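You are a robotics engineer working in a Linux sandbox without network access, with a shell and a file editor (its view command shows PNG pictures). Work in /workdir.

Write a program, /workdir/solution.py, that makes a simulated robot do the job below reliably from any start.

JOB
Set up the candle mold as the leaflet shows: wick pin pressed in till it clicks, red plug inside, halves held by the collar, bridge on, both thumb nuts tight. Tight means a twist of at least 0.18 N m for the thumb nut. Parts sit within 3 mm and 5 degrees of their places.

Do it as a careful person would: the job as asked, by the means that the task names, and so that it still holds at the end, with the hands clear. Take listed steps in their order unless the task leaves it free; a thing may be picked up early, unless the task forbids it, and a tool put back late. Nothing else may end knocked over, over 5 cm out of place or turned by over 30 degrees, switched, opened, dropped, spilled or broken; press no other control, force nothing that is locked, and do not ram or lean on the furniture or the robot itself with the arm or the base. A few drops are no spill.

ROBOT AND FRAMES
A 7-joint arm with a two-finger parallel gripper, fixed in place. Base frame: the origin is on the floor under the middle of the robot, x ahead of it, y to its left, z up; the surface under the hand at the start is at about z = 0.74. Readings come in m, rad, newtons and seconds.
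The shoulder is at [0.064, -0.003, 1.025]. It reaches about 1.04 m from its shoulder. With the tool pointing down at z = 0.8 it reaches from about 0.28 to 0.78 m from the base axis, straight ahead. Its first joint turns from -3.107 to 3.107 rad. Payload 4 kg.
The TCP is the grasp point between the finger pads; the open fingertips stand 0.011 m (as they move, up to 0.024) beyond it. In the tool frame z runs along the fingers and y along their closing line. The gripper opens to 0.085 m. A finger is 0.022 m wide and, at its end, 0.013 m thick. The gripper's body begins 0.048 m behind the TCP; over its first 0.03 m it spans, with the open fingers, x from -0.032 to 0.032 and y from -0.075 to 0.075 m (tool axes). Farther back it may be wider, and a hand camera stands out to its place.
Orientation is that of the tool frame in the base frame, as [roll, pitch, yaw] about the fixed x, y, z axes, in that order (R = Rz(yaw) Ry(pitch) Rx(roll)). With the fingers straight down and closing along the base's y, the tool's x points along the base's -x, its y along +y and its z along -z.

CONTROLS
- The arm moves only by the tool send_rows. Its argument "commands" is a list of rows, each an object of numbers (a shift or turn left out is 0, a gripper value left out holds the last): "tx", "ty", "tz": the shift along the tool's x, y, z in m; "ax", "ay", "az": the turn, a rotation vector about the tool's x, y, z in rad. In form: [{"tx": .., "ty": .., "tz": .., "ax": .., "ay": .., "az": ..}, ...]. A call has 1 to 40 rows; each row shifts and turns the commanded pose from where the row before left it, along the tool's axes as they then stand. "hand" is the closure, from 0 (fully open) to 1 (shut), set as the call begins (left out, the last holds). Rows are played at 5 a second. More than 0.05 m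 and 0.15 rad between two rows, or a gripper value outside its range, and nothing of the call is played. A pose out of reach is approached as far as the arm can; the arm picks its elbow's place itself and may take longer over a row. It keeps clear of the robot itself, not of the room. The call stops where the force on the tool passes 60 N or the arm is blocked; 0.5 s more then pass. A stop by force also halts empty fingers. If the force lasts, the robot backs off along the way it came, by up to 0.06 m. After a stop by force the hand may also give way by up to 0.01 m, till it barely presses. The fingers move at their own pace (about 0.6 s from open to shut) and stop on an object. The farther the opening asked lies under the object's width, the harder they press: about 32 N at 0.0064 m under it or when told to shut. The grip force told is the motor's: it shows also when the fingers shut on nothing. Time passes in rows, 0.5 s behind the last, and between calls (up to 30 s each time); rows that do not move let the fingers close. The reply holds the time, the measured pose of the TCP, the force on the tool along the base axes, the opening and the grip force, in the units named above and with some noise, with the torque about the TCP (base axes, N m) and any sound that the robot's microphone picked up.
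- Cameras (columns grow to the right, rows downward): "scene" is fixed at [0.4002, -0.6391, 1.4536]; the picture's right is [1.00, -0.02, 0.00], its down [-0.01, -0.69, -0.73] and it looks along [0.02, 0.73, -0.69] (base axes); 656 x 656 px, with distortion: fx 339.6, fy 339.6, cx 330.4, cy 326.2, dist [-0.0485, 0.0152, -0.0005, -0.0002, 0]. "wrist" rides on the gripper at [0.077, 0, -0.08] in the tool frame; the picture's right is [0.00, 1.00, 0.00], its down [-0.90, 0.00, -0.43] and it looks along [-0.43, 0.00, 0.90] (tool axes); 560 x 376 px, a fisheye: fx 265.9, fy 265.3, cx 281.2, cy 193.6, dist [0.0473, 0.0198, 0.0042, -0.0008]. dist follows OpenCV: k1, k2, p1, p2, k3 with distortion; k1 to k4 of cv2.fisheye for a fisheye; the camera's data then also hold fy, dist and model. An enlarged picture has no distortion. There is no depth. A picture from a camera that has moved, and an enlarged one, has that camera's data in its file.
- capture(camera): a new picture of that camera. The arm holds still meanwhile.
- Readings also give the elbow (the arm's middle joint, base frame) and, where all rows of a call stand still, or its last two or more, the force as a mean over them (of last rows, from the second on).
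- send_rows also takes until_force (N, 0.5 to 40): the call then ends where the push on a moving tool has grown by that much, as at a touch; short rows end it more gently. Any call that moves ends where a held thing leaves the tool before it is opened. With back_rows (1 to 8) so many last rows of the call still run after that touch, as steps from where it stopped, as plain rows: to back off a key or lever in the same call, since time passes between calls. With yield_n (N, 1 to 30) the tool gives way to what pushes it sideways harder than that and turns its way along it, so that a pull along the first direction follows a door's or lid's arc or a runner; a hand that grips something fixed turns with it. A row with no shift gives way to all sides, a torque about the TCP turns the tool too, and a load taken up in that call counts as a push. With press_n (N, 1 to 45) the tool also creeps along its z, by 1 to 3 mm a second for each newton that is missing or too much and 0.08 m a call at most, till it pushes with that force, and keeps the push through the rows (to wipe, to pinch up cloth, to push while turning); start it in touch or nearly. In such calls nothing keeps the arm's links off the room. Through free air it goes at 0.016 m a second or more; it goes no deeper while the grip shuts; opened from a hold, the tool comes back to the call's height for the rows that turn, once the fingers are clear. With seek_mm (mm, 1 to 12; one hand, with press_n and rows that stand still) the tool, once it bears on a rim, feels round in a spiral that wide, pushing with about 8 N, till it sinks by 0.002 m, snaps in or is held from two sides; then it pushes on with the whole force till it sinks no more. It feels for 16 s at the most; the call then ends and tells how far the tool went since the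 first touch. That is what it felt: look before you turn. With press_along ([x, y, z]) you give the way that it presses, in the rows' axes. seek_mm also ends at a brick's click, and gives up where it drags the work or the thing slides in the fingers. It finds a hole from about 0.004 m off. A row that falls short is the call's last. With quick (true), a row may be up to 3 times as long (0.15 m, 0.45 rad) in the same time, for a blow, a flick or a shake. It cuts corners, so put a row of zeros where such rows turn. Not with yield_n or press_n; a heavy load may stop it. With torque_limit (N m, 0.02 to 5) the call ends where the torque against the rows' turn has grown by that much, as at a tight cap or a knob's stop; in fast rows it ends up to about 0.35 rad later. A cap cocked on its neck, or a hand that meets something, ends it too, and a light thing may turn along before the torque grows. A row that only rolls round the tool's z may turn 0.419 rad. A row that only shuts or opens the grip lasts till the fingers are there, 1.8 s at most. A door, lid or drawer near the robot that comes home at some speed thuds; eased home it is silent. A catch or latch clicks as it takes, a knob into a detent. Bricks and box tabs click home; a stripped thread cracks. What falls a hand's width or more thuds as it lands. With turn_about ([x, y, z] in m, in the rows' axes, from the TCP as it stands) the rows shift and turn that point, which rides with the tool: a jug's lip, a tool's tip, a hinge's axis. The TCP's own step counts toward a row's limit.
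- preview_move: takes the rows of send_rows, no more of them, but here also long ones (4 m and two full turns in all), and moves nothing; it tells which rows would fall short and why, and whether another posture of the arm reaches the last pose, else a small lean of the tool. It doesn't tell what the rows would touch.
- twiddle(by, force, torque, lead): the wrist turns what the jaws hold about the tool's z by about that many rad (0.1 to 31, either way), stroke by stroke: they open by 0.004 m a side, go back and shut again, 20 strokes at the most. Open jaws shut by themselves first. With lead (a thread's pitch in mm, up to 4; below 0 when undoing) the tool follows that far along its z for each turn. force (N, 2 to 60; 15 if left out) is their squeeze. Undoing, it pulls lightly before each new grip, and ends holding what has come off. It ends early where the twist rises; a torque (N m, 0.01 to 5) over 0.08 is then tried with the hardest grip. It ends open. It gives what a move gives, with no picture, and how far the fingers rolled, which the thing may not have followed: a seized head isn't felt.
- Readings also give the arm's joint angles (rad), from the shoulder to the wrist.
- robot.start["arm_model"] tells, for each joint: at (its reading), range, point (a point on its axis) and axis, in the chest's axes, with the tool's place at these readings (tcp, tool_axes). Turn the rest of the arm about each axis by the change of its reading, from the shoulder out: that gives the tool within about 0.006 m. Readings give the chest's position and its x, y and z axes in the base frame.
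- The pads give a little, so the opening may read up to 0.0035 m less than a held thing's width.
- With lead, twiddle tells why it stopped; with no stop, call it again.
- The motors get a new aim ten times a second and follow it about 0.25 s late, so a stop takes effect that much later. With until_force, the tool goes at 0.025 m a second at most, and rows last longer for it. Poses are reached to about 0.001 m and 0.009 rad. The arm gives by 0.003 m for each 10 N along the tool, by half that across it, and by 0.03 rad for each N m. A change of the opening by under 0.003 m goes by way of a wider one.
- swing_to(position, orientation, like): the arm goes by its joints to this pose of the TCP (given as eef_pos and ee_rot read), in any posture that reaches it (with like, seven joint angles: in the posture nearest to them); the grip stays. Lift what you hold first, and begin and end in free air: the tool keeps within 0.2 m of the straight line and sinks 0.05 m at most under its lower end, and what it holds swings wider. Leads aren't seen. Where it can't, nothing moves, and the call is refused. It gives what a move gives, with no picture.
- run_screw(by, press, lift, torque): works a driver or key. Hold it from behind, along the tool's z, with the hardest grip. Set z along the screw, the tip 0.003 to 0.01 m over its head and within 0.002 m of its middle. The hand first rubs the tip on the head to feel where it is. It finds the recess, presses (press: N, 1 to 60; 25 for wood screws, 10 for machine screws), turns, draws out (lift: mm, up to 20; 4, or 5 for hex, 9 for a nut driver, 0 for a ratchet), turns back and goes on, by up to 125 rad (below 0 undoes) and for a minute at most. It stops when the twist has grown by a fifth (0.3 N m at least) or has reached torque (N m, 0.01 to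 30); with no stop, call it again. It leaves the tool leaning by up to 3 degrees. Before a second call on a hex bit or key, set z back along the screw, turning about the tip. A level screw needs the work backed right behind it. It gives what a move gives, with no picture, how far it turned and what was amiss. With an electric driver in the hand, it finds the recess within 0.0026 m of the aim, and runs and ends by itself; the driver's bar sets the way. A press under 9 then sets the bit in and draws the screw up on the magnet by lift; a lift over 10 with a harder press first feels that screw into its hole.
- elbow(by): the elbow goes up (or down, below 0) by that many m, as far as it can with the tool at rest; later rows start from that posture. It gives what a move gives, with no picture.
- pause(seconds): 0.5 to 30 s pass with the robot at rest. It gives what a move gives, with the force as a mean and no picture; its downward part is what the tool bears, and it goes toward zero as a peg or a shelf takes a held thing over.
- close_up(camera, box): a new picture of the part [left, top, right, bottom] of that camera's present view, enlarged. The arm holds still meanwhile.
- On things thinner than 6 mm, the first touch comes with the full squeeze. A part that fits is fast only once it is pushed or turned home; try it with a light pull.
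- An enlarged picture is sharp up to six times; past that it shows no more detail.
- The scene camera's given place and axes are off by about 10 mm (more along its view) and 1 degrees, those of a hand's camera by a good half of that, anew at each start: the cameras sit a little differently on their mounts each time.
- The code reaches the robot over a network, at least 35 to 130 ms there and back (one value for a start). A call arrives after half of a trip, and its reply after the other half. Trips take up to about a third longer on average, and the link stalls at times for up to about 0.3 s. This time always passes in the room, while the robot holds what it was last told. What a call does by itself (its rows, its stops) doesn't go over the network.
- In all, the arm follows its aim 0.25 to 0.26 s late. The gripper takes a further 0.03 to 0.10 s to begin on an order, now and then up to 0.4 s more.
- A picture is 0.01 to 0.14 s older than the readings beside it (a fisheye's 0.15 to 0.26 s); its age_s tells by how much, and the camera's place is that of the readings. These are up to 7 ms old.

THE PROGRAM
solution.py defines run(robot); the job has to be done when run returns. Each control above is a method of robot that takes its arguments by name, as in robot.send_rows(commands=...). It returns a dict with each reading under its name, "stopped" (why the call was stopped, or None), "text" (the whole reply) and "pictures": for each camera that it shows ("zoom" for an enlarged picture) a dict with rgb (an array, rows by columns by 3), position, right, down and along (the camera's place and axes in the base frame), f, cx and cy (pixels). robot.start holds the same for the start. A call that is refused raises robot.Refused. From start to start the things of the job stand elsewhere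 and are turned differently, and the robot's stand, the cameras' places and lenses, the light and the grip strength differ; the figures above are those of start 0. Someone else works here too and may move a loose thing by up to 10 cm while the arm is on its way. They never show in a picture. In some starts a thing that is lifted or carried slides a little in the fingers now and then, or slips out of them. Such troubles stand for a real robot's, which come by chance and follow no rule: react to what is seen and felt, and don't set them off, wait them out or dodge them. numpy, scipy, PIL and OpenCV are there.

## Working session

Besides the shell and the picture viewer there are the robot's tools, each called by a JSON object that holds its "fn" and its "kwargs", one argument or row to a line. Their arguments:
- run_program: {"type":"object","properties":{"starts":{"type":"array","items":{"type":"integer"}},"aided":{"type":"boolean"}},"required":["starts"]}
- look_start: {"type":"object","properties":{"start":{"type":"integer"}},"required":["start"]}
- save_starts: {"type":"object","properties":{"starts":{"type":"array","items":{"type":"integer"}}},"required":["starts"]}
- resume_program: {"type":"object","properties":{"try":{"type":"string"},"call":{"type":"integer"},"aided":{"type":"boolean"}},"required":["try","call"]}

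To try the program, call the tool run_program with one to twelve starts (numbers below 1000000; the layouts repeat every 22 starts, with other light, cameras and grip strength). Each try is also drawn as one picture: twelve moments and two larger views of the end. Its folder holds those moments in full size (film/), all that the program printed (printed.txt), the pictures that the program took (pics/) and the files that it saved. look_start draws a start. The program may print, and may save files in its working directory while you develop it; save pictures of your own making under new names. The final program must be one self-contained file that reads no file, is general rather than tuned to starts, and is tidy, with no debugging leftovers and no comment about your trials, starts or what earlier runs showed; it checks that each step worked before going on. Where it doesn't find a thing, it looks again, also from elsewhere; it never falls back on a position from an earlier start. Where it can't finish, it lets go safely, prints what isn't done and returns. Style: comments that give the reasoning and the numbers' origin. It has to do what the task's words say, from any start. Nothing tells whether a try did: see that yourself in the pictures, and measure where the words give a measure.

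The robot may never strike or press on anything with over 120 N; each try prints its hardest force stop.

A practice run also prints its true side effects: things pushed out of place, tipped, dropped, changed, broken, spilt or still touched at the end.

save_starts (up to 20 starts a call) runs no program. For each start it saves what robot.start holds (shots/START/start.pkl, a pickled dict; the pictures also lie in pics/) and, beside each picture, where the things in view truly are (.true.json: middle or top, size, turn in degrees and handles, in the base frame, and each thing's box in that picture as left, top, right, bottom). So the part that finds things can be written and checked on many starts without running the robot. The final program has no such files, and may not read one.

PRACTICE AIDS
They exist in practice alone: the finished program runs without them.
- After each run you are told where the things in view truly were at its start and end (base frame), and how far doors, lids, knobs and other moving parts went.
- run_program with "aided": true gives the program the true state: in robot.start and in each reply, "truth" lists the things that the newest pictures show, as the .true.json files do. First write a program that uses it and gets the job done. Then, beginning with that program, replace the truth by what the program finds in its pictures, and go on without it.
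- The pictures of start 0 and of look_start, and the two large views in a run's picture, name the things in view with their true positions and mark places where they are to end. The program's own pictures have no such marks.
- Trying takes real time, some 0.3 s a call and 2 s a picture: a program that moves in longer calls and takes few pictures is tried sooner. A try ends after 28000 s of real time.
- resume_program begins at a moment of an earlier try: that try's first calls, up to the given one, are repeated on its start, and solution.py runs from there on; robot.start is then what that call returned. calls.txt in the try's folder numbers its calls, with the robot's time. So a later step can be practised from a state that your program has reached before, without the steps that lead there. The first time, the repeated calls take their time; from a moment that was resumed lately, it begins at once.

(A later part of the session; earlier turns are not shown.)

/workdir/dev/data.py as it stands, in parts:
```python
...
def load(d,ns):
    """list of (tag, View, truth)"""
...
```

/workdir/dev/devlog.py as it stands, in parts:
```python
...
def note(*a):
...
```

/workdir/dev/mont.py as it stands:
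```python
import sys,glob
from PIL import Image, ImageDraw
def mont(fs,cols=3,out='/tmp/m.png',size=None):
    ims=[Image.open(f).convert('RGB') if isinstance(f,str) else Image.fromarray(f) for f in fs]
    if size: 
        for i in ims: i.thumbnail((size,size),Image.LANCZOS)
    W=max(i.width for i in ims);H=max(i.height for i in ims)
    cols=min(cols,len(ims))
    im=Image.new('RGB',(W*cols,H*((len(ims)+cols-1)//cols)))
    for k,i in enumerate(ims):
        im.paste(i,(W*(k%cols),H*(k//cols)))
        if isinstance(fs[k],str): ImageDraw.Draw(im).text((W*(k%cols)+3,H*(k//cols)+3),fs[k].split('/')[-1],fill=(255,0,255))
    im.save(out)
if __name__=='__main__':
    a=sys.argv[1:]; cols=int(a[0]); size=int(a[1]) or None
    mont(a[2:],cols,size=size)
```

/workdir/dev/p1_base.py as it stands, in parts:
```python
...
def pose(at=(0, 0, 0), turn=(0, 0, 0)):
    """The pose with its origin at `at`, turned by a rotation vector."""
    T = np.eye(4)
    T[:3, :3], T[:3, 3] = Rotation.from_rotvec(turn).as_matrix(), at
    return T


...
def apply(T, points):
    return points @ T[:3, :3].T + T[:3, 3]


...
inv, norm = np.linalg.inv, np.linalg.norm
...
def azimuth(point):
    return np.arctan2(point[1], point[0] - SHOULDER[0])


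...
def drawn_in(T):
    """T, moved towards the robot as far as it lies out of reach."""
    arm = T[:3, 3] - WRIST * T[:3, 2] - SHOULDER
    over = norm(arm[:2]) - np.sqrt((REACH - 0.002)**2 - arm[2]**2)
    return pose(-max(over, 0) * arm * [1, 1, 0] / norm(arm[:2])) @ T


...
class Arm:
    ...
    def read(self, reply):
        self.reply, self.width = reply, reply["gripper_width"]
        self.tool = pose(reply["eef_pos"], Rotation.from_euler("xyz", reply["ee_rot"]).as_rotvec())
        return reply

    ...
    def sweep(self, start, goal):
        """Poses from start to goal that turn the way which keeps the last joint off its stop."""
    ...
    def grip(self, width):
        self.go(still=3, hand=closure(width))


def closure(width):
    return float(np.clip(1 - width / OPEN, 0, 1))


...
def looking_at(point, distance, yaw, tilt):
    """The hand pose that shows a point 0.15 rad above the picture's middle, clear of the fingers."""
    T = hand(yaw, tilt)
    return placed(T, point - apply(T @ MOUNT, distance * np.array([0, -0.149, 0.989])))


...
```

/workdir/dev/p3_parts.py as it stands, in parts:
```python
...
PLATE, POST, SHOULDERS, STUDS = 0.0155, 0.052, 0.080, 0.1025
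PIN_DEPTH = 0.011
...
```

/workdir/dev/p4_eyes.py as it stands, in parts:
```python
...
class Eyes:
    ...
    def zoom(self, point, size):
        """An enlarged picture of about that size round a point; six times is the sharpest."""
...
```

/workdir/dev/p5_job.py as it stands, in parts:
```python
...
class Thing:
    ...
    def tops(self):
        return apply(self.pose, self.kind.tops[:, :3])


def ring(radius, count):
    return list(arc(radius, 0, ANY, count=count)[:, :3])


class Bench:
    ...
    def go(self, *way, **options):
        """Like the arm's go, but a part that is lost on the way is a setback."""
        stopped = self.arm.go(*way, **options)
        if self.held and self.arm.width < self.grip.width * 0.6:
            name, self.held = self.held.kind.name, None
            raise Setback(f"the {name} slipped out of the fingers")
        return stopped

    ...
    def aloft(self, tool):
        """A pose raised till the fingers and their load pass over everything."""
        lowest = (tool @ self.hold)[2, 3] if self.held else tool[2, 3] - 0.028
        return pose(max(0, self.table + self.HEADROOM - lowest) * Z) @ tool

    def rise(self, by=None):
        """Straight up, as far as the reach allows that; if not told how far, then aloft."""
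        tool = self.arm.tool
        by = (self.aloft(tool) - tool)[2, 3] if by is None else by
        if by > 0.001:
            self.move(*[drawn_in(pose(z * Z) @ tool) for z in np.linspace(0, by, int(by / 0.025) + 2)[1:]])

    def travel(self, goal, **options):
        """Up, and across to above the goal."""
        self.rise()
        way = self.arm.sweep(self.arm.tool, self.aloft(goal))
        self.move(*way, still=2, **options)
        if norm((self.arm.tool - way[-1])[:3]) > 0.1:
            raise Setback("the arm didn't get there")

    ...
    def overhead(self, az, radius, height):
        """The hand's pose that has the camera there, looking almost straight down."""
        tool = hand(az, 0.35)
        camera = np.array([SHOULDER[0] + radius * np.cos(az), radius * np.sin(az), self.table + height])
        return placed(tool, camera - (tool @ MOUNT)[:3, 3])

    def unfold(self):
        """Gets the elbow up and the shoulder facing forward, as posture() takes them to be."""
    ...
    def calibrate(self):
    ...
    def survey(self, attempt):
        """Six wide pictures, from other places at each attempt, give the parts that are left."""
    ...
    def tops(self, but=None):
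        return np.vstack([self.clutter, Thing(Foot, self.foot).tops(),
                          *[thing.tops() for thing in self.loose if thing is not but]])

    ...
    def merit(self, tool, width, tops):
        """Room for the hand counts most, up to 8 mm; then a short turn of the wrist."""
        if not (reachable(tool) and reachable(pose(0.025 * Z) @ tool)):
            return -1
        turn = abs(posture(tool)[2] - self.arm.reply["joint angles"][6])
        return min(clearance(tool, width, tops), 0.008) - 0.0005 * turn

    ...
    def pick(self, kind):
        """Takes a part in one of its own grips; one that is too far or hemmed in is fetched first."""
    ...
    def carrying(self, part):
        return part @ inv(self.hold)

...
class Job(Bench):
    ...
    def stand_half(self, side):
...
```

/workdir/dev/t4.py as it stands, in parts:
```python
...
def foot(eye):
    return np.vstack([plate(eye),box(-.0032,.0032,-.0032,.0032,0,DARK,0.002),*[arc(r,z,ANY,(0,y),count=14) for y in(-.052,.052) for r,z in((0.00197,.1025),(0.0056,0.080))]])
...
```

```bash
cd /workdir/dev && cat > /tmp/a.py <<'E'
import pickle,cv2,numpy as np,sys
sys.path.insert(0,'/workdir/dev')
from mont import mont
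ims=[]
for s,idx in ((25,[138,140,142,144,146,148]),(48,[51,53,55,57,59,61])):
    L=pickle.load(open(f'/workdir/runs/019_start{s}/log.pkl','rb'))
    for i in idx:
        n,k,r=L[i]
        if r['pictures']:
            ims.append(cv2.imdecode(r['pictures']['wrist']['rgb'],1)[:280,60:500])
    for t in L[idx[3]][2]['truth']+L[idx[4]][2]['truth']:
        if t['name'] in('mold half','wick pin'): print(s,t)
    for i in ([77,78,135,136] if s==25 else [47,48,49]):
        n,k,r=L[i]; print(i,n,len(k.get('commands',[])),r['text'][:600].replace('\n',' | '))
mont(ims,3)
E
python3 /tmp/a.py
```

```text
25 {'name': 'mold half', 'centre': [0.494, 0.286, 0.78], 'size': [0.023, 0.062, 0.08], 'yaw': 32.0, 'tilt': 0, 'foot_top_z': [0.74, 0.82]}
25 {'name': 'mold half', 'centre': [0.669, 0.076, 0.751], 'size': [0.023, 0.062, 0.08], 'yaw': -54.0, 'tilt': 90, 'foot_top_z': [0.737, 0.765]}
25 {'name': 'wick pin', 'centre': [0.69, 0.22, 0.802], 'size': [0.005, 0.005, 0.115], 'yaw': -179.0, 'tilt': 1, 'foot_top_z': [0.745, 0.86]}
25 {'name': 'mold half', 'centre': [0.494, 0.286, 0.78], 'size': [0.023, 0.062, 0.08], 'yaw': 32.0, 'tilt': 0, 'foot_top_z': [0.74, 0.82]}
25 {'name': 'mold half', 'centre': [0.669, 0.076, 0.751], 'size': [0.023, 0.062, 0.08], 'yaw': -54.0, 'tilt': 90, 'foot_top_z': [0.737, 0.765]}
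25 {'name': 'wick pin', 'centre': [0.69, 0.22, 0.802], 'size': [0.005, 0.005, 0.115], 'yaw': -179.0, 'tilt': 1, 'foot_top_z': [0.745, 0.86]}
77 send_rows 6 t: 140.5 | eef_pos: [0.5519, 0.4124, 0.9054] | ee_rot: [3.138, 0.002, 1.929] | ft_force: [-0.2, 0.2, -0.3] | moment: [-0.03, 0.0, 0.0] | gripper_width: 0.0369 | grip_force: 29.7 | joint angles: [0.565, 0.946, -0.367, 0.857, 0.304, 1.377, 1.082] | elbow: [0.3492, 0.1775, 1.2736] | joints allow a turn about the tool's z of: [4.538, -2.094] | chest position: [-0.0001, 0.0, 1.0247] | chest axes: [[1.0, 0.0, 0.0], [0.0, 1.0, 0.0], [0.0, 0.0, 1.0]]
78 send_rows 8 t: 142.6 | eef_pos: [0.6894, 0.217, 0.9026] | ee_rot: [-3.135, -0.002, 1.398] | ft_force: [-0.3, 0.2, 0.9] | mean force: [1.58, -1.56, 1.64] | moment: [-0.01, 0.01, -0.01] | gripper_width: 0.0 | grip_force: 22.3 | joint angles: [0.251, 1.021, -0.264, 0.679, 0.22, 1.464, 0.983] | elbow: [0.4066, 0.0824, 1.246] | joints allow a turn about the tool's z of: [4.363, -2.269] | chest position: [-0.0001, 0.0, 1.0247] | chest axes: [[1.0, -0.0001, 0.0], [0.0001, 1.0, 0.0], [0.0, 0.0, 1.0]] | heard: thud | stopped in row 8: the held thing left the tool; the commanded pose is now the measured one
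135 close_up 0 2.17 times; it has an f, cx and cy of its own
136 send_rows 6 t: 229.2 | eef_pos: [0.6825, 0.0839, 0.9378] | ee_rot: [3.138, 0.003, 0.799] | ft_force: [0.5, -1.0, 2.1] | moment: [0.06, -0.01, 0.04] | gripper_width: 0.0 | grip_force: 24.4 | joint angles: [0.031, 0.878, -0.276, 0.873, 0.22, 1.415, 0.555] | elbow: [0.384, 0.0045, 1.292] | joints allow a turn about the tool's z of: [4.014, -2.793] | chest position: [-0.0002, 0.0, 1.0247] | chest axes: [[1.0, 0.0, 0.0001], [0.0, 1.0, 0.0], [-0.0001, 0.0, 1.0]] | stopped in row 6: the held thing left the tool; the commanded pose is now the measured one
48 {'name': 'mold half', 'centre': [0.861, 0.322, 0.78], 'size': [0.023, 0.062, 0.08], 'yaw': -104.0, 'tilt': 0, 'foot_top_z': [0.74, 0.82]}
48 {'name': 'mold half', 'centre': [0.636, 0.146, 0.78], 'size': [0.023, 0.062, 0.08], 'yaw': 152.0, 'tilt': 0, 'foot_top_z': [0.74, 0.82]}
48 {'name': 'wick pin', 'centre': [0.785, 0.117, 0.759], 'size': [0.005, 0.005, 0.115], 'yaw': -91.0, 'tilt': 90, 'foot_top_z': [0.756, 0.761]}
48 {'name': 'mold half', 'centre': [0.861, 0.322, 0.78], 'size': [0.023, 0.062, 0.08], 'yaw': -104.0, 'tilt': 0, 'foot_top_z': [0.74, 0.82]}
48 {'name': 'mold half', 'centre': [0.636, 0.146, 0.78], 'size': [0.023, 0.062, 0.08], 'yaw': 152.0, 'tilt': 0, 'foot_top_z': [0.74, 0.82]}
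48 {'name': 'wick pin', 'centre': [0.785, 0.117, 0.759], 'size': [0.005, 0.005, 0.115], 'yaw': -91.0, 'tilt': 90, 'foot_top_z': [0.756, 0.761]}
47 send_rows 3 t: 87.2 | eef_pos: [0.7305, 0.1199, 0.9784] | ee_rot: [3.139, 0.499, -3.14] | ft_force: [0.2, 0.4, -0.2] | mean force: [0.01, -0.24, -0.33] | moment: [0.02, 0.01, 0.04] | gripper_width: 0.0052 | grip_force: 38.1 | joint angles: [0.014, 0.654, -0.374, 1.323, 0.511, 0.763, 2.587] | elbow: [0.3148, -0.0006, 1.36] | joints allow a turn about the tool's z of: [6.283, -0.698] | chest position: [0.0001, 0.0001, 1.0248] | chest axes: [[1.0, 0.0, 0.0], [0.0, 1.0, 0.0], [0.0, 0.0, 1.0]]
48 send_rows 24 t: 92.4 | eef_pos: [0.7289, 0.1185, 0.8845] | ee_rot: [-3.14, 0.49, -3.138] | ft_force: [1.6, -0.1, -0.1] | moment: [0.0, -0.04, -0.02] | gripper_width: 0.0 | grip_force: 32.9 | joint angles: [0.056, 0.752, -0.288, 1.45, 0.604, 0.546, 2.466] | elbow: [0.3475, 0.0124, 1.3352] | joints allow a turn about the tool's z of: [6.283, -0.873] | chest position: [0.0001, 0.0001, 1.0248] | chest axes: [[1.0, 0.0, 0.0], [0.0, 1.0, 0.0], [0.0, 0.0, 1.0]] | stopped in row 23: the held thing left the tool; the commanded pose is now the measured one
49 send_rows 1 t: 93.3 | eef_pos: [0.7303, 0.12, 0.9027] | ee_rot: [-3.14, 0.492, -3.138] | ft_force: [-0.2, -0.1, 0.1] | moment: [0.01, -0.02, 0.0] | gripper_width: 0.0 | grip_force: 32.8 | joint angles: [0.044, 0.735, -0.314, 1.424, 0.59, 0.592, 2.489] | elbow: [0.3413, 0.006, 1.3398] | joints allow a turn about the tool's z of: [6.283, -0.873] | chest position: [0.0001, 0.0001, 1.0248] | chest axes: [[1.0, 0.0, 0.0], [0.0, 1.0, 0.0], [0.0, 0.0, 1.0]]
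```

View /tmp/m.png

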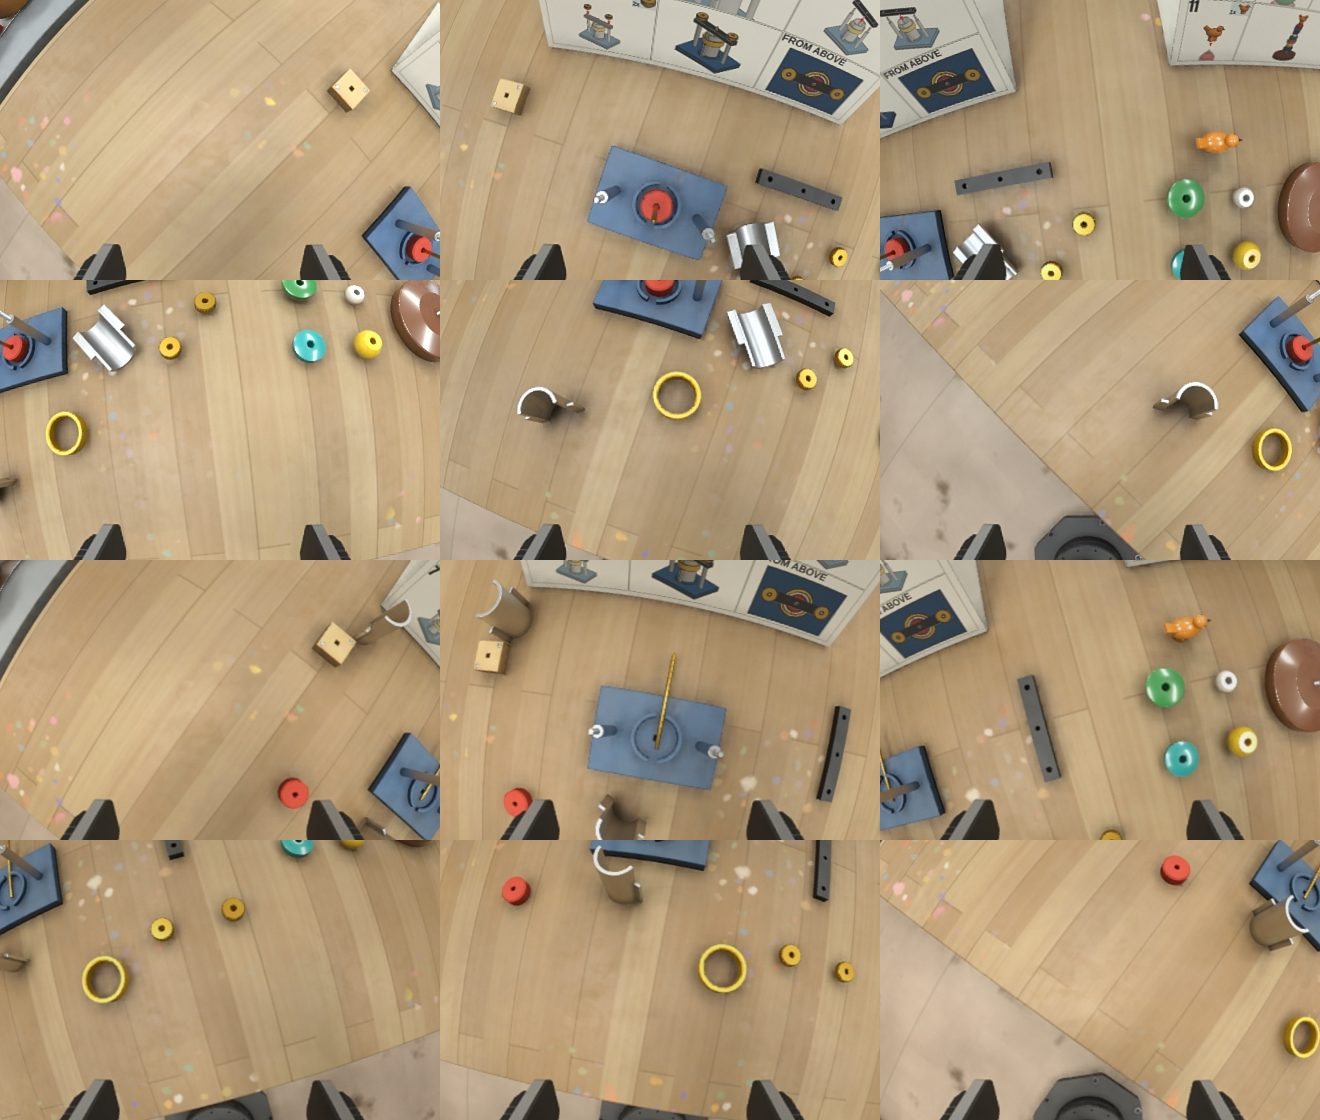

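```bash
cd /workdir/runs/019_start45 && ls n*.jpg | tr '\n' ' ' && python3 ../../dev/mont.py 4 340 n052_hold.jpg n127_hold.jpg n136_confirm.jpg n154_hold.jpg n164_confirm.jpg n225_hold.jpg n232_confirm.jpg n282_hold.jpg n289_confirm.jpg n305_foot.jpg n307_hold.jpg n317_confirm.jpg n331_foot.jpg n333_hold.jpg n344_confirm.jpg n070_tip.jpg
```

```text
n031_sight.jpg n035_sight.jpg n042_hold.jpg n045_foot.jpg n052_hold.jpg n058_hold.jpg n070_tip.jpg n084_tip.jpg n086_sight.jpg n090_sight.jpg n108_tip.jpg n110_sight.jpg n115_sight.jpg n122_hold.jpg n125_foot.jpg n127_hold.jpg n136_confirm.jpg n138_sight.jpg n142_sight.jpg n149_hold.jpg n152_foot.jpg n154_hold.jpg n164_confirm.jpg n166_sight.jpg n171_sight.jpg n183_sight.jpg n187_sight.jpg n193_hold.jpg n196_foot.jpg n198_hold.jpg n208_confirm.jpg n210_sight.jpg n214_sight.jpg n220_hold.jpg n223_foot.jpg n225_hold.jpg n232_confirm.jpg n238_tip.jpg n252_tip.jpg n263_tip.jpg n265_sight.jpg n270_sight.jpg n276_hold.jpg n279_foot.jpg n282_hold.jpg n289_confirm.jpg n292_sight.jpg n296_sight.jpg n302_hold.jpg n305_foot.jpg n307_hold.jpg n317_confirm.jpg n319_sight.jpg n323_sight.jpg n328_hold.jpg n331_foot.jpg n333_hold.jpg n344_confirm.jpg 
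```

View /tmp/m.png

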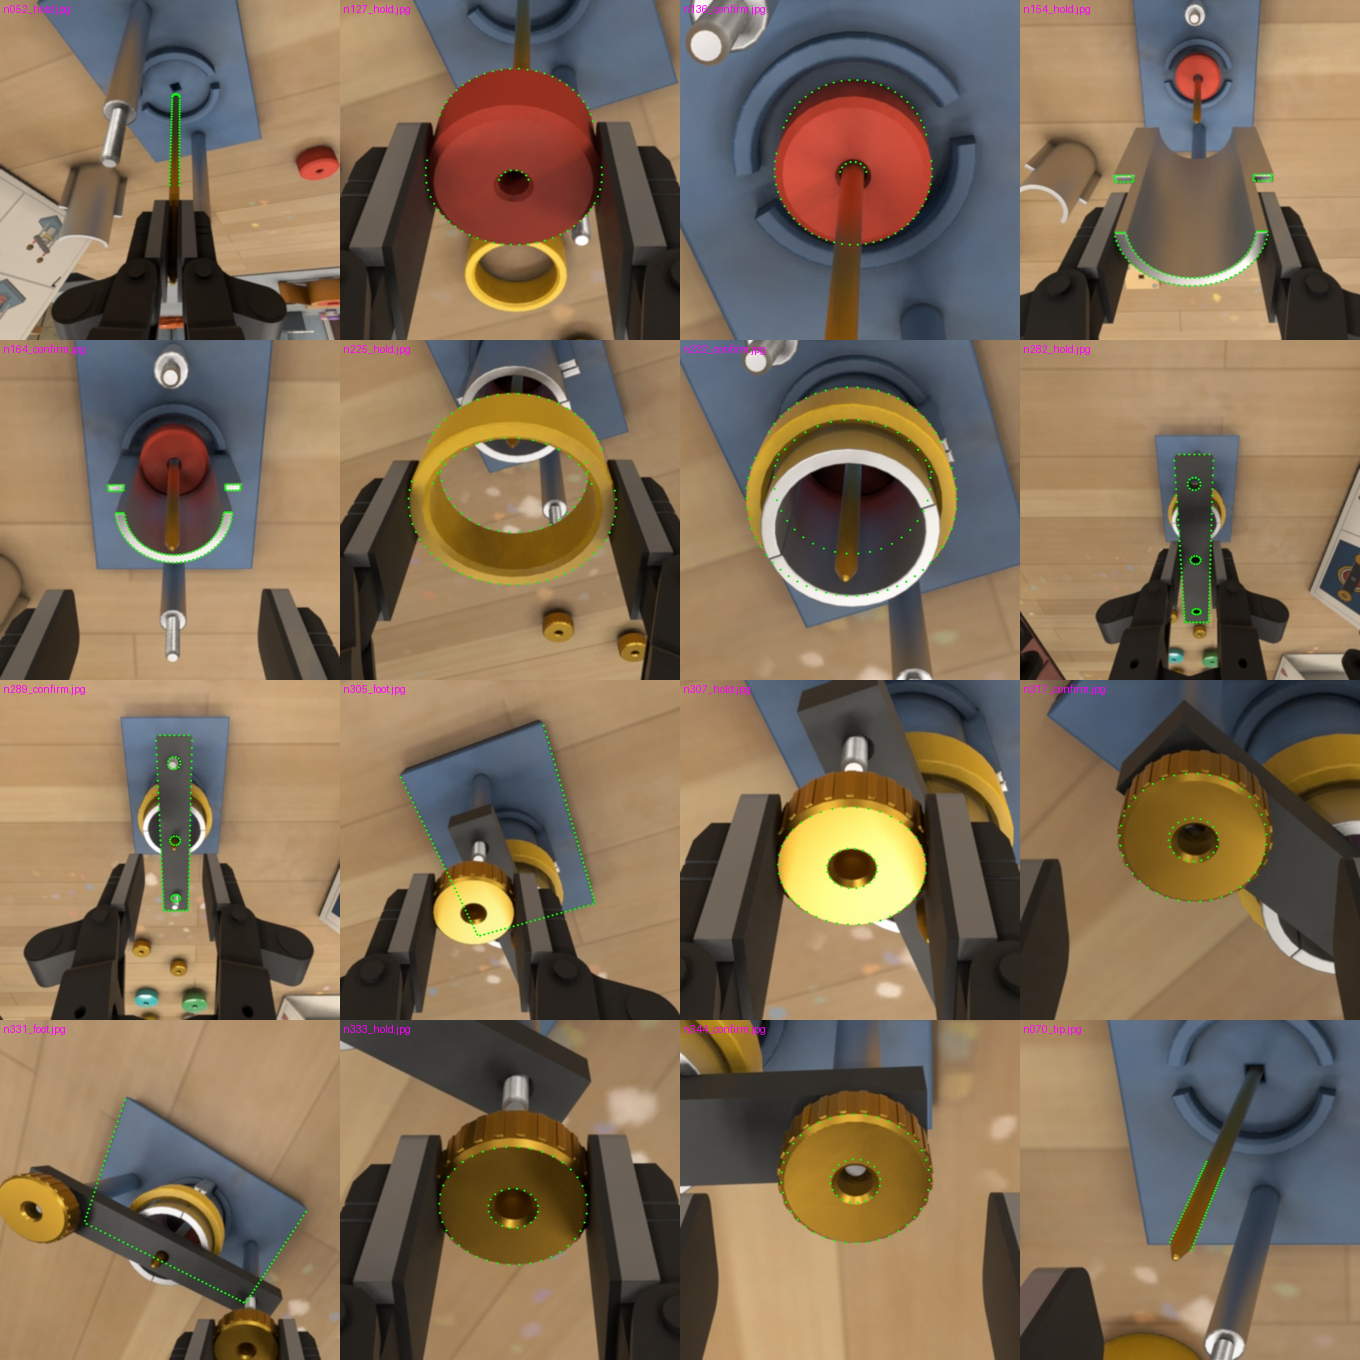

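```bash
cd /workdir && grep -l torque_limit runs/*/solution.py; f=$(grep -l torque_limit runs/*/solution.py | tail -1); grep -n -B22 -A16 torque_limit $f | cut -c1-200; cut -c1-250 $(dirname $f)/printed.txt | tail -40
```

```text
runs/014_start2/solution.py
86-def down(a,ptT,z,F,force=4,tag='down',step=0.003):
87-    d=(a.p+a.R@ptT)[2]-z
88-    a.go((a.p-d*Z,a.R),step=step,until_force=force,tag=tag); print('   at',((a.p+a.R@ptT-F)*1e3).round(1))
89-def run(robot):
90-    a=Arm(robot); a.show('start')
91-    F=np.array([0.6401,0.2197,0.756])
92-    def roll(ang,step,lead=0.001,**kw):
93-        n=int(np.ceil(abs(ang)/step))
94-        r=a.take(robot.send_rows(commands=[dict(az=ang/n,tz=lead*ang/n/2/np.pi)]*n+[{'tx':0.0}]*2,**kw)); a.show('roll'); print('     j7',r['joint angles'][6],r["joints allow a turn about the tool'
95-        return r
96-    P,s=np.array([0.540,0.003,0.74]),1
97-    R=pose_R(0)
98-    a.go((a.p+0.03*Z,R),(P+0.19*Z,R),hand=0.45)
99-    G=P+(0.006+ext(0.028))*Z
100-    a.go((G+0.03*Z,R),still=2)
101-    put(a,np.zeros(3),G,R)
102-    a.grip(0.0); bot=np.array([(a.R.T@(P-a.p))[0],0,(a.R.T@(P-a.p))[2]])
103-    a.go((G+0.14*Z,R),still=2,tag='lifted')
104-    S=F+[0,s*0.052,0]; R=pose_R(1.5)
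105-    a.go((S+0.135*Z-R@bot,R));R=pose_R(3.0);a.go((S+0.125*Z-R@bot,R)); put(a,bot,S+0.106*Z,R)
106-    down(a,bot,0.756+0.09,S,4,'nut down',0.002)
107-    for i in range(9):
108:        try: r=roll(5.2,0.4,torque_limit=0.08)
109-        except Exception as e:
110:            print(e); r=roll(5.2,0.14,torque_limit=0.08)
111-        print((a.p+a.R@bot-S)*1e3)
112-        if r['stopped']: break
113-        a.grip(0.036); roll(-5.2,0.4,0); a.grip(0.0)
114-    a.grip(0.036); roll(-1,0.4,0); a.grip(0.0)
115-    for i in range(14):
116-        r=roll(0.05,0.05)
117-        if abs(r['moment'][2])>0.35: break
118-    a.grip(0.036)
119-    a.go((a.p+0.06*Z,a.R),still=2,tag='up'); shoot(a,S+0.11*Z,0.05)
120-    a.save()
roll 530.3 [0.6412 0.272  0.8769] [1.0, 0.0, -0.1] [0.02, -0.01, -0.01] 0.0357 0.1 ['mean force: [-0.06, 0.27, 0.14]']
     j7 2.155 [5.76, -0.873]
grip 531.6 [0.6412 0.2715 0.877 ] [-1.2, -1.2, 0.4] [-0.16, -0.03, 0.01] 0.0274 28.1 ['mean force: [-0.57, -1.11, 0.11]']
roll 533.5 [0.6404 0.2709 0.8765] [-0.1, -0.5, 0.7] [-0.05, 0.1, -0.02] 0.0274 27.0 ['stopped in row 5: the torque grew by the amount asked; the commanded pose is now the measured one']
     j7 1.178 [4.712, -2.094]
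[ 0.139   0.1695 90.9057]
grip 534.9 [0.6404 0.2709 0.8765] [0.0, 0.3, -0.1] [0.01, 0.01, 0.0] 0.0357 0.0 ['mean force: [0.02, 0.05, -0.06]']
roll 536.6 [0.6409 0.2705 0.8768] [0.6, -0.4, 0.6] [0.03, 0.02, -0.02] 0.0357 0.1 ['mean force: [-0.11, 0.67, 0.13]']
     j7 1.88 [5.411, -1.222]
grip 537.9 [0.6409 0.2712 0.8771] [1.2, 1.6, -0.4] [0.03, 0.01, -0.02] 0.0279 28.0 ['mean force: [0.73, 0.89, 0.05]']
roll 539.1 [0.6409 0.2712 0.877 ] [-0.3, 1.0, 0.4] [-0.02, -0.03, 0.08] 0.0279 27.9 ['mean force: [0.85, 1.97, 0.01]']
     j7 1.836 [5.411, -1.396]
roll 540.3 [0.6408 0.2711 0.877 ] [-0.6, 0.9, 0.3] [0.01, -0.02, 0.07] 0.0279 27.5 ['mean force: [0.28, 0.16, -0.12]']
     j7 1.789 [5.411, -1.396]
roll 541.4 [0.6408 0.2711 0.877 ] [-0.1, -0.4, 0.2] [0.0, -0.04, 0.07] 0.0279 28.2 ['mean force: [0.1, -0.05, 0.31]']
     j7 1.742 [5.411, -1.396]
roll 542.6 [0.6408 0.2711 0.877 ] [-0.4, 0.0, 0.7] [0.02, -0.04, 0.11] 0.0279 28.1 ['mean force: [0.04, -0.13, 0.49]']
     j7 1.695 [5.236, -1.396]
roll 543.8 [0.6408 0.271  0.877 ] [-1.3, -0.4, -0.5] [0.1, -0.07, 0.14] 0.0279 27.7 ['mean force: [-0.35, -0.28, 0.56]']
     j7 1.651 [5.236, -1.571]
roll 544.9 [0.6407 0.271  0.877 ] [-0.5, 0.0, -0.2] [0.05, -0.05, 0.17] 0.0279 27.7 ['mean force: [0.06, -0.36, 0.17]']
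     j7 1.606 [5.236, -1.571]
roll 546.1 [0.6406 0.271  0.877 ] [0.2, -0.2, -0.7] [-0.06, 0.12, 0.11] 0.0279 27.9 ['mean force: [0.4, -0.17, 0.63]']
     j7 1.562 [5.061, -1.571]
roll 547.3 [0.6406 0.271  0.877 ] [0.1, -0.2, 0.4] [0.01, -0.08, 0.12] 0.0279 27.7 ['mean force: [-0.01, -0.12, -0.01]']
     j7 1.513 [5.061, -1.745]
roll 548.4 [0.6405 0.2711 0.877 ] [-0.2, 0.5, -0.4] [-0.02, 0.06, 0.07] 0.0279 27.7 ['mean force: [-0.06, 0.18, -0.32]']
     j7 1.468 [5.061, -1.745]
roll 549.6 [0.6405 0.2709 0.877 ] [0.1, -0.5, 0.3] [-0.05, 0.1, 0.09] 0.0277 28.3 ['mean force: [0.16, 0.34, -0.05]']
     j7 1.421 [5.061, -1.745]
roll 550.8 [0.6406 0.2707 0.877 ] [0.3, 0.4, 0.1] [-0.01, -0.01, 0.1] 0.0277 27.9 ['mean force: [0.12, -0.16, 0.15]']
     j7 1.377 [4.887, -1.745]
roll 551.9 [0.6405 0.2708 0.877 ] [-0.8, -1.3, 0.1] [0.0, 0.13, 0.07] 0.0277 27.9 ['mean force: [0.31, -0.04, 0.08]']
     j7 1.333 [4.887, -1.92]
roll 553.1 [0.6405 0.2708 0.8769] [0.7, -0.8, -0.1] [0.03, -0.03, 0.22] 0.0277 28.2 ['mean force: [0.17, -0.03, 0.15]']
     j7 1.288 [4.887, -1.92]
roll 554.3 [0.6405 0.2707 0.8769] [0.8, -1.0, 0.8] [-0.01, 0.12, 0.12] 0.0277 27.8 ['mean force: [-0.56, -0.22, 0.43]']
     j7 1.244 [4.712, -1.92]
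grip 555.6 [0.6405 0.2707 0.877 ] [-0.6, -0.4, 0.1] [0.01, -0.01, -0.02] 0.0369 0.0 ['mean force: [-0.01, -0.15, 0.02]']
up 557.0 [0.6402 0.2712 0.9364] [0.2, 0.5, -0.3] [-0.02, -0.02, 0.03] 0.0369 0.1 ['mean force: [-0.49, 0.01, 0.48]']
```

```bash
cd /workdir && sed -n '/280 t=645/,$p' runs/019_start60/notes.txt | cut -c1-220 | head -14; python3 - <<'E'
import pickle
L=pickle.load(open('/workdir/runs/019_start45/log.pkl','rb'))
for i in (313,349,354,357): print(L[i][2]['text'][:700].replace('\n',' | '))
print(L[344][2]['truth'])
print(L[0][2].keys())
E
for d in runs/019_*; do ls -l --time-style=full-iso $d/solution.py $d/notes.txt $d/film.png | awk '{print $7,$9}' | tr '\n' ' '; echo; done; cat dev/mock.py
```

```text
    !! [280 t=645] ['fingers rolled: 14.312']
[280 t=645] twist [  0.09 -52.9  130.94] None
    !! [281 t=699] ['fingers rolled: 8.29', 'STOP the grip shut on nothing']
[281 t=699] twist [ -0.01 -52.5  135.14] the grip shut on nothing
    !! [282 t=701] ['fingers rolled: 0.0', 'STOP the jaws are shut, and hold nothing']
[282 t=701] twist [ -0.01 -52.5  135.14] the jaws are shut, and hold nothing
    !! [283 t=703] ['fingers rolled: 0.0', 'STOP the jaws are shut, and hold nothing']
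[283 t=703] twist [ -0.01 -52.5  135.14] the jaws are shut, and hold nothing
    !! [284 t=705] ['fingers rolled: 0.0', 'STOP the jaws are shut, and hold nothing']
[284 t=705] twist [ -0.01 -52.5  135.14] the jaws are shut, and hold nothing
    !! [285 t=707] ['fingers rolled: 0.0', 'STOP the jaws are shut, and hold nothing']
[285 t=707] twist [ -0.01 -52.5  135.14] the jaws are shut, and hold nothing
[285 t=707] setback run the second nut down the nut doesn't come tight
Traceback (most recent call last):
t: 659.0 | eef_pos: [0.64, 0.3722, 0.8796] | ee_rot: [3.129, 0.002, 0.75] | ft_force: [0.6, 0.6, 0.1] | mean force: [-0.06, -0.11, 0.2] | moment: [0.0, 0.03, 0.01] | gripper_width: 0.042 | grip_force: 0.0 | joint angles: [0.555, 1.105, -0.079, 0.548, 0.082, 1.489, 0.154] | elbow: [0.3804, 0.1927, 1.213] | chest position: [-0.0, -0.0002, 1.0249] | chest axes: [[1.0, 0.0, 0.0], [0.0, 1.0, 0.0], [0.0, 0.0, 1.0]] | fingers rolled: 6.301 | strokes: 5 | stopped: the twist at the wrist rose to the torque asked for
t: 902.4 | eef_pos: [0.6399, 0.2673, 0.877] | ee_rot: [3.14, -0.005, -0.858] | ft_force: [0.2, 0.0, -0.2] | mean force: [-0.06, 0.17, 0.08] | moment: [-0.02, 0.02, -0.02] | gripper_width: 0.0422 | grip_force: 0.0 | joint angles: [0.513, 0.932, 0.204, 0.935, -0.166, 1.29, -1.203] | elbow: [0.3541, 0.1595, 1.2766] | chest position: [-0.0, -0.0002, 1.0249] | chest axes: [[1.0, 0.0, 0.0], [0.0, 1.0, 0.0], [0.0, 0.0, 1.0]] | fingers rolled: 0.367 | strokes: 2 | stopped: the twist at the wrist rose to the torque asked for
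t: 920.6 | eef_pos: [0.6401, 0.3715, 0.8762] | ee_rot: [-3.135, 0.0, -0.43] | ft_force: [-0.6, -0.3, 0.7] | mean force: [0.0, -0.01, 0.04] | moment: [0.01, -0.02, -0.01] | gripper_width: 0.0417 | grip_force: 0.0 | joint angles: [0.586, 1.096, 0.082, 0.576, -0.075, 1.466, -0.97] | elbow: [0.3756, 0.203, 1.2175] | chest position: [-0.0, -0.0002, 1.0249] | chest axes: [[1.0, 0.0, 0.0], [0.0, 1.0, 0.0], [0.0, 0.0, 1.0]] | fingers rolled: 2.007 | strokes: 2
t: 1019.2 | eef_pos: [0.6401, 0.3715, 0.8764] | ee_rot: [-3.136, -0.009, -0.915] | ft_force: [0.8, -0.8, -0.2] | mean force: [-0.17, -0.08, 0.31] | moment: [0.03, -0.06, -0.01] | gripper_width: 0.0421 | grip_force: 0.0 | joint angles: [0.611, 1.094, 0.159, 0.578, -0.133, 1.47, -1.44] | elbow: [0.369, 0.2082, 1.2178] | chest position: [-0.0, -0.0002, 1.0249] | chest axes: [[1.0, 0.0, 0.0], [0.0, 1.0, 0.0], [0.0, 0.0, 1.0]] | fingers rolled: 1.012 | strokes: 4 | stopped: the twist at the wrist rose to the torque asked for
[{'name': 'mold plug', 'centre': [0.64, 0.32, 0.765], 'size': [0.037, 0.037, 0.018], 'yaw': 79.0, 'tilt': 0, 'foot_top_z': [0.756, 0.774]}, {'name': 'mold half', 'centre': [0.64, 0.309, 0.796], 'size': [0.023, 0.062, 0.08], 'yaw': -89.0, 'tilt': 0, 'foot_top_z': [0.756, 0.836]}, {'name': 'mold half', 'centre': [0.64, 0.332, 0.796], 'size': [0.023, 0.062, 0.08], 'yaw': 90.0, 'tilt': 0, 'foot_top_z': [0.756, 0.836]}, {'name': 'mold collar', 'centre': [0.64, 0.321, 0.813], 'size': [0.058, 0.058, 0.018], 'yaw': -100.0, 'tilt': 0, 'foot_top_z': [0.804, 0.822]}, {'name': 'wick bridge', 'centre': [0.641, 0.319, 0.842], 'size': [0.132, 0.02, 0.012], 'yaw': -90.0, 'tilt': 0, 'foot_top_z': [0.836, 0.848]}, {'name': 'wick pin', 'centre': [0.64, 0.32, 0.803], 'size': [0.005, 0.005, 0.115], 'yaw': -169.0, 'tilt': 0, 'foot_top_z':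 [0.746, 0.861]}, {'name': 'thumb nut', 'centre': [0.64, 0.372, 0.856], 'size': [0.028, 0.028, 0.016], 'yaw': 80.0, 'tilt': 0, 'foot_top_z': [0.848, 0.864]}, {'name': 'thumb nut', 'centre': [0.64, 0.268, 0.856], 'size': [0.028, 0.028, 0.016], 'yaw': 126.0, 'tilt': 0, 'foot_top_z': [0.848, 0.864]}, {'name': 'mold foot', 'centre': [0.64, 0.32, 0.799], 'size': [0.15, 0.1, 0.118], 'yaw': -90.0, 'tilt': 0, 'foot_top_z': [0.74, 0.858]}, {'name': 'leaflet', 'centre': [0.951, 0.33, 0.873], 'size': [0.42, 0.193, 0.265], 'yaw': -91.0, 'tilt': 0, 'foot_top_z': [0.74, 1.005]}, {'name': 'clay bowl bead', 'centre': [0.67, -0.085, 0.751], 'size': [0.048, 0.048, 0.021], 'yaw': -70.0, 'tilt': 0, 'foot_top_z': [0.74, 0.761]}, {'name': 'clay wheel bead', 'centre': [0.58, -0.085, 0.748], 'size': [0.044, 0.044, 0.016], 'yaw': -70.0, 'tilt': 0, 'foot_top_z': [0.74, 0.756]}, {'name': 'clay bird', 'centre': [0.735, -0.13, 0.763], 'size': [0.06, 0.027, 0.046], 'yaw': -90.0, 'tilt': 0, 'foot_top_z': [0.74, 0.786]}]
dict_keys(['stopped', 'text', 't', 'eef_pos', 'ee_rot', 'ft_force', 'moment', 'gripper_width', 'grip_force', 'joint angles', 'elbow', 'chest position', 'chest axes', 'truth', 'pictures', 'arm_model'])
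00:00:00.000000000 runs/019_start25/film.png 12:40:48.460655417 runs/019_start25/notes.txt 12:29:57.869860818 runs/019_start25/solution.py 
00:00:00.000000000 runs/019_start45/film.png 13:01:04.609024955 runs/019_start45/notes.txt 12:29:59.407570404 runs/019_start45/solution.py 
00:00:00.000000000 runs/019_start46/film.png 12:57:31.868715063 runs/019_start46/notes.txt 12:29:57.937544345 runs/019_start46/solution.py 
00:00:00.000000000 runs/019_start48/film.png 12:35:09.822090437 runs/019_start48/notes.txt 12:30:24.612612543 runs/019_start48/solution.py 
00:00:00.000000000 runs/019_start50/film.png 12:52:56.612698701 runs/019_start50/notes.txt 12:30:25.508347142 runs/019_start50/solution.py 
00:00:00.000000000 runs/019_start60/film.png 12:51:42.624694303 runs/019_start60/notes.txt 12:29:59.413686679 runs/019_start60/solution.py 
import sys,json,glob,pickle
import numpy as np
np.set_printoptions(precision=3,suppress=True,linewidth=200)
LOG=[]
def note(*a):
    if a[0] in('take',): LOG.append('%s m=%.1f r=%.3f tilt=%.2f%s'%(a[1],a[2]*1e3,norm(a[3][:2]-SHOULDER[:2]),a[5].tilt,' PINCH' if a[5].width==0.009 else ''))
for f in('p1_base','p2_fit','p3_parts','p4_eyes','p5_job'): exec(open(f+'.py').read())
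K={'mold plug':Plug,'mold half':Half,'mold collar':Collar,'wick bridge':Bridge,'thumb nut':Nut,'wick pin':Pin,'mold foot':Foot}
class Fake:
    Refused=ValueError
    def __init__(s): s.T=placed(hand(np.pi),np.array([.3175,.3326,.987])); s.w=.085; s.t=0; s.start=s.r()
    def r(s,**k): return {'eef_pos':s.T[:3,3],'ee_rot':Rotation.from_matrix(s.T[:3,:3]).as_euler('xyz'),'gripper_width':s.w,'stopped':None,'text':'heard','ft_force':[0,0,0],'joint angles':[azimuth(s.T[:3,3]),0,0,0,0,0,posture(s.T)[2]],**k}
    def send_rows(s,commands,hand=None,**k):
        assert 0<len(commands)<=40
        for c in commands:
            v=[c.get(n,0) for n in('tx','ty','tz','ax','ay','az')]; assert norm(v[:3])<=.05 and norm(v[3:])<=.15
            s.T=s.T@pose(v[:3],v[3:]); sp,b,j=posture(s.T); s.t+=.2
            if sp>.7345 or not .15<b<2.15 or abs(j)>3.0:
                m='  !! posture %.3f %.2f %.2f in %s'%(sp,b,j,[f.function for f in inspect.stack()[2:6]])
                if not LOG or LOG[-1][-30:]!=m[-30:]: LOG.append(m)
        s.t+=.8
        if hand is not None:
            s.w=OPEN*(1-hand)
            if hand==1: s.w=next((f.frame.f_locals['grip'].width for f in inspect.stack() if f.function=='take'),.005)
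        return s.r()
    def twiddle(s,**k): return s.r(stopped='torque')
import inspect
Eyes.wide=lambda s:None; Eyes.zoom=lambda s,*a:None
Eyes.measure=lambda s,v,o,g,*a:(g,1.0); Eyes.calibrate=lambda s,v,f:(f,1.0)
def clutter(s,*a): return np.vstack([[0,0,0]]+[np.array(ring(t['size'][0]/2,12))+[*t['centre'][:2],.77] for t in TR if 'clay' in t['name']])
Eyes.clutter=clutter
def search(s,views,kind,grid,z,count):
    out=[]
    for t in TR:
        if K.get(t['name']) is kind:
            a=np.radians(t['yaw'])+(kind is Foot)*np.pi/2; out.append(pose((*t['centre'][:2],z),a*Z)@pose(-0.0115*X*(kind is Half)))
    return out
Eyes.search=search
for n in map(int,sys.argv[1:]) if sys.argv[1:] else range(22):
    import lay; TR=lay.layout(n)
    if not any(t['name']=='mold foot' for t in TR): TR.append({'name':'mold foot','yaw':-90,'centre':np.array([t['centre'] for t in TR if t['name']=='wick pin'][0])-[.069,.236,0]})
    LOG.clear(); r=Fake(); print(n,end=' '); run(r); print('   t=%.0f'%r.t,' | '.join(l for l in LOG if 'tilt=0.00' not in l or float(l.split('m=')[1].split()[0])<8))
```

```bash
cd /workdir/dev && cp p5_job.py p5_job_v1.py && cat > exp_drop.py <<'E'


def run(robot):
    job = Job(robot); arm = job.arm
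    rng = np.random.default_rng(int(abs(robot.start["pictures"]["scene"]["position"][0]) * 1e6))
    job.unfold(); job.calibrate(); job.survey(0)
    note("first survey")
    layout = int(round(job.foot[0, 3] * 100)) * 100 + int(round(job.foot[1, 3] * 100))
    steps = [(Pin, pose(-PIN_DEPTH * Z), 0.014, job.press_pin), (Plug, pose(), 0.108, job.slip_plug),
             (Half, pose(0.011 * Y, np.pi / 2 * Z), 0.027, lambda: job.stand_half(1)),
             (Half, pose(-0.011 * Y, -np.pi / 2 * Z), 0.027, lambda: job.stand_half(-1)),
             (Collar, pose(0.048 * Z), 0.036, job.slide_collar),
             (Bridge, pose(SHOULDERS * Z, np.pi / 2 * Z), 0.028, job.lay_bridge),
             (Nut, pose((0, POST, 0.092)), 0.014, None), (Nut, pose((0, -POST, 0.092)), 0.014, None)]
    NAME = {Pin: 'wick pin', Plug: 'mold plug', Half: 'mold half', Collar: 'mold collar', Bridge: 'wick bridge', Nut: 'thumb nut'}
    stage = int(rng.choice([0, 0, 1, 2, 3, 4, 5, 6]))
    note("stage", stage)

    def truths(kind):
        return [t for t in robot.capture(camera="scene")["truth"] if t['name'] == NAME[kind]]

    def views(kind, t):
        middle = np.array(t['centre']) + rng.normal(0, 0.005, 3)
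        for yaw, tilt in ((-2.2, -0.35), (-1.2, -0.1), (0, 0.4), (1.2, -0.1), (2.2, -0.35)):
            job.travel(looking_at(middle, 0.23, azimuth(middle) + yaw, tilt), hand=0.0)
            job.eyes.zoom(middle, kind.size + 0.05)
        note("views", kind.name, middle)

    for k, (kind, seat, entry, step) in enumerate(steps):
        for again in range(3):
            try:
                if k < stage:
                    step(); break
                job.pick(kind); thing = job.held
                others = [t.pose[:3, 3] for t in job.loose if t.kind is kind and t is not thing]
                if kind is Half and stage > 2 and k == 3: others.append(job.foot[:3, 3] + [0, 0.012, 0])
                seat = max((seat @ pose(turn=turn * Z) for turn in kind.alike), key=lambda s: job.merit(job.carrying(job.foot @ s), 0.04, job.tops(but=thing)))
                end = job.carrying(job.foot @ pose(entry * Z) @ seat)
                start = arm.tool; up = job.aloft(start); top = job.aloft(end)
                way = [drawn_in(pose(z * (up - start)[2, 3] * Z) @ start) for z in np.linspace(0.1, 1, 10)]
                way += arm.sweep(way[-1], top)
                way += [drawn_in(pose(z * (top - end)[2, 3] * Z) @ end) for z in np.linspace(0.9, 0, 8)]
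                dist = np.cumsum([norm((a - b)[:3, 3]) for a, b in zip(way, [start] + way)])
                i = int(np.searchsorted(dist, rng.uniform(0.1, 1) * dist[-1]))
                job.held = None
                arm.go(*way[:i + 1])
                at = arm.tool @ job.hold
                arm.go(still=8, hand=closure(job.grip.width + 0.006))
                job.rise()
                ts = [t for t in truths(kind) if all(norm((t['centre'] - o)[:2]) > 0.02 for o in others)]
                if not ts:
                    job.travel(job.overhead(azimuth(at[:3, 3]), norm(at[:2, 3]) - 0.12, 0.35), hand=0.0)
                    ts = [t for t in robot.capture(camera="wrist")["truth"] if t['name'] == NAME[kind] and all(norm((t['centre'] - o)[:2]) > 0.02 for o in others)]
                if not ts:
                    note("DROP", kind.name, "lost"); job.loose.remove(thing); break
                t = min(ts, key=lambda t: norm((t['centre'] - at[:3, 3])[:2]))
                note("DROP", kind.name, "from", (inv(job.foot) @ at)[:3, 3] * 1e3, "to", apply(inv(job.foot), np.array(t['centre'])) * 1e3, "tilt", t['tilt'], t['centre'], t['yaw'])
                if t['tilt'] < 4 and t['foot_top_z'][0] < 0.743 and kind is not Pin:
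                    thing.pose = pose((*t['centre'][:2], job.table), np.radians(t['yaw']) * Z) @ pose(-0.0115 * X * (kind is Half))
                    if again < 1: continue
                    break
                views(kind, t)
                job.loose.remove(thing)
                job.clutter = np.vstack([job.clutter, np.array(ring(0.02, 8)) + [*t['centre'][:2], t['foot_top_z'][1]]])
                break
            except Setback as e:
                note("setback", kind.name, str(e))
                job.held = None; arm.grip(0.08); job.rise()
                job.survey(0)
    job.survey(0)
    note("last survey")
E
cat p1_base.py p2_fit.py p3_parts.py p4_eyes.py p5_job.py exp_drop.py devlog.py > ../solution.py && python3 -c "exec(open('../solution.py').read())"
```

```text
(no output)
```

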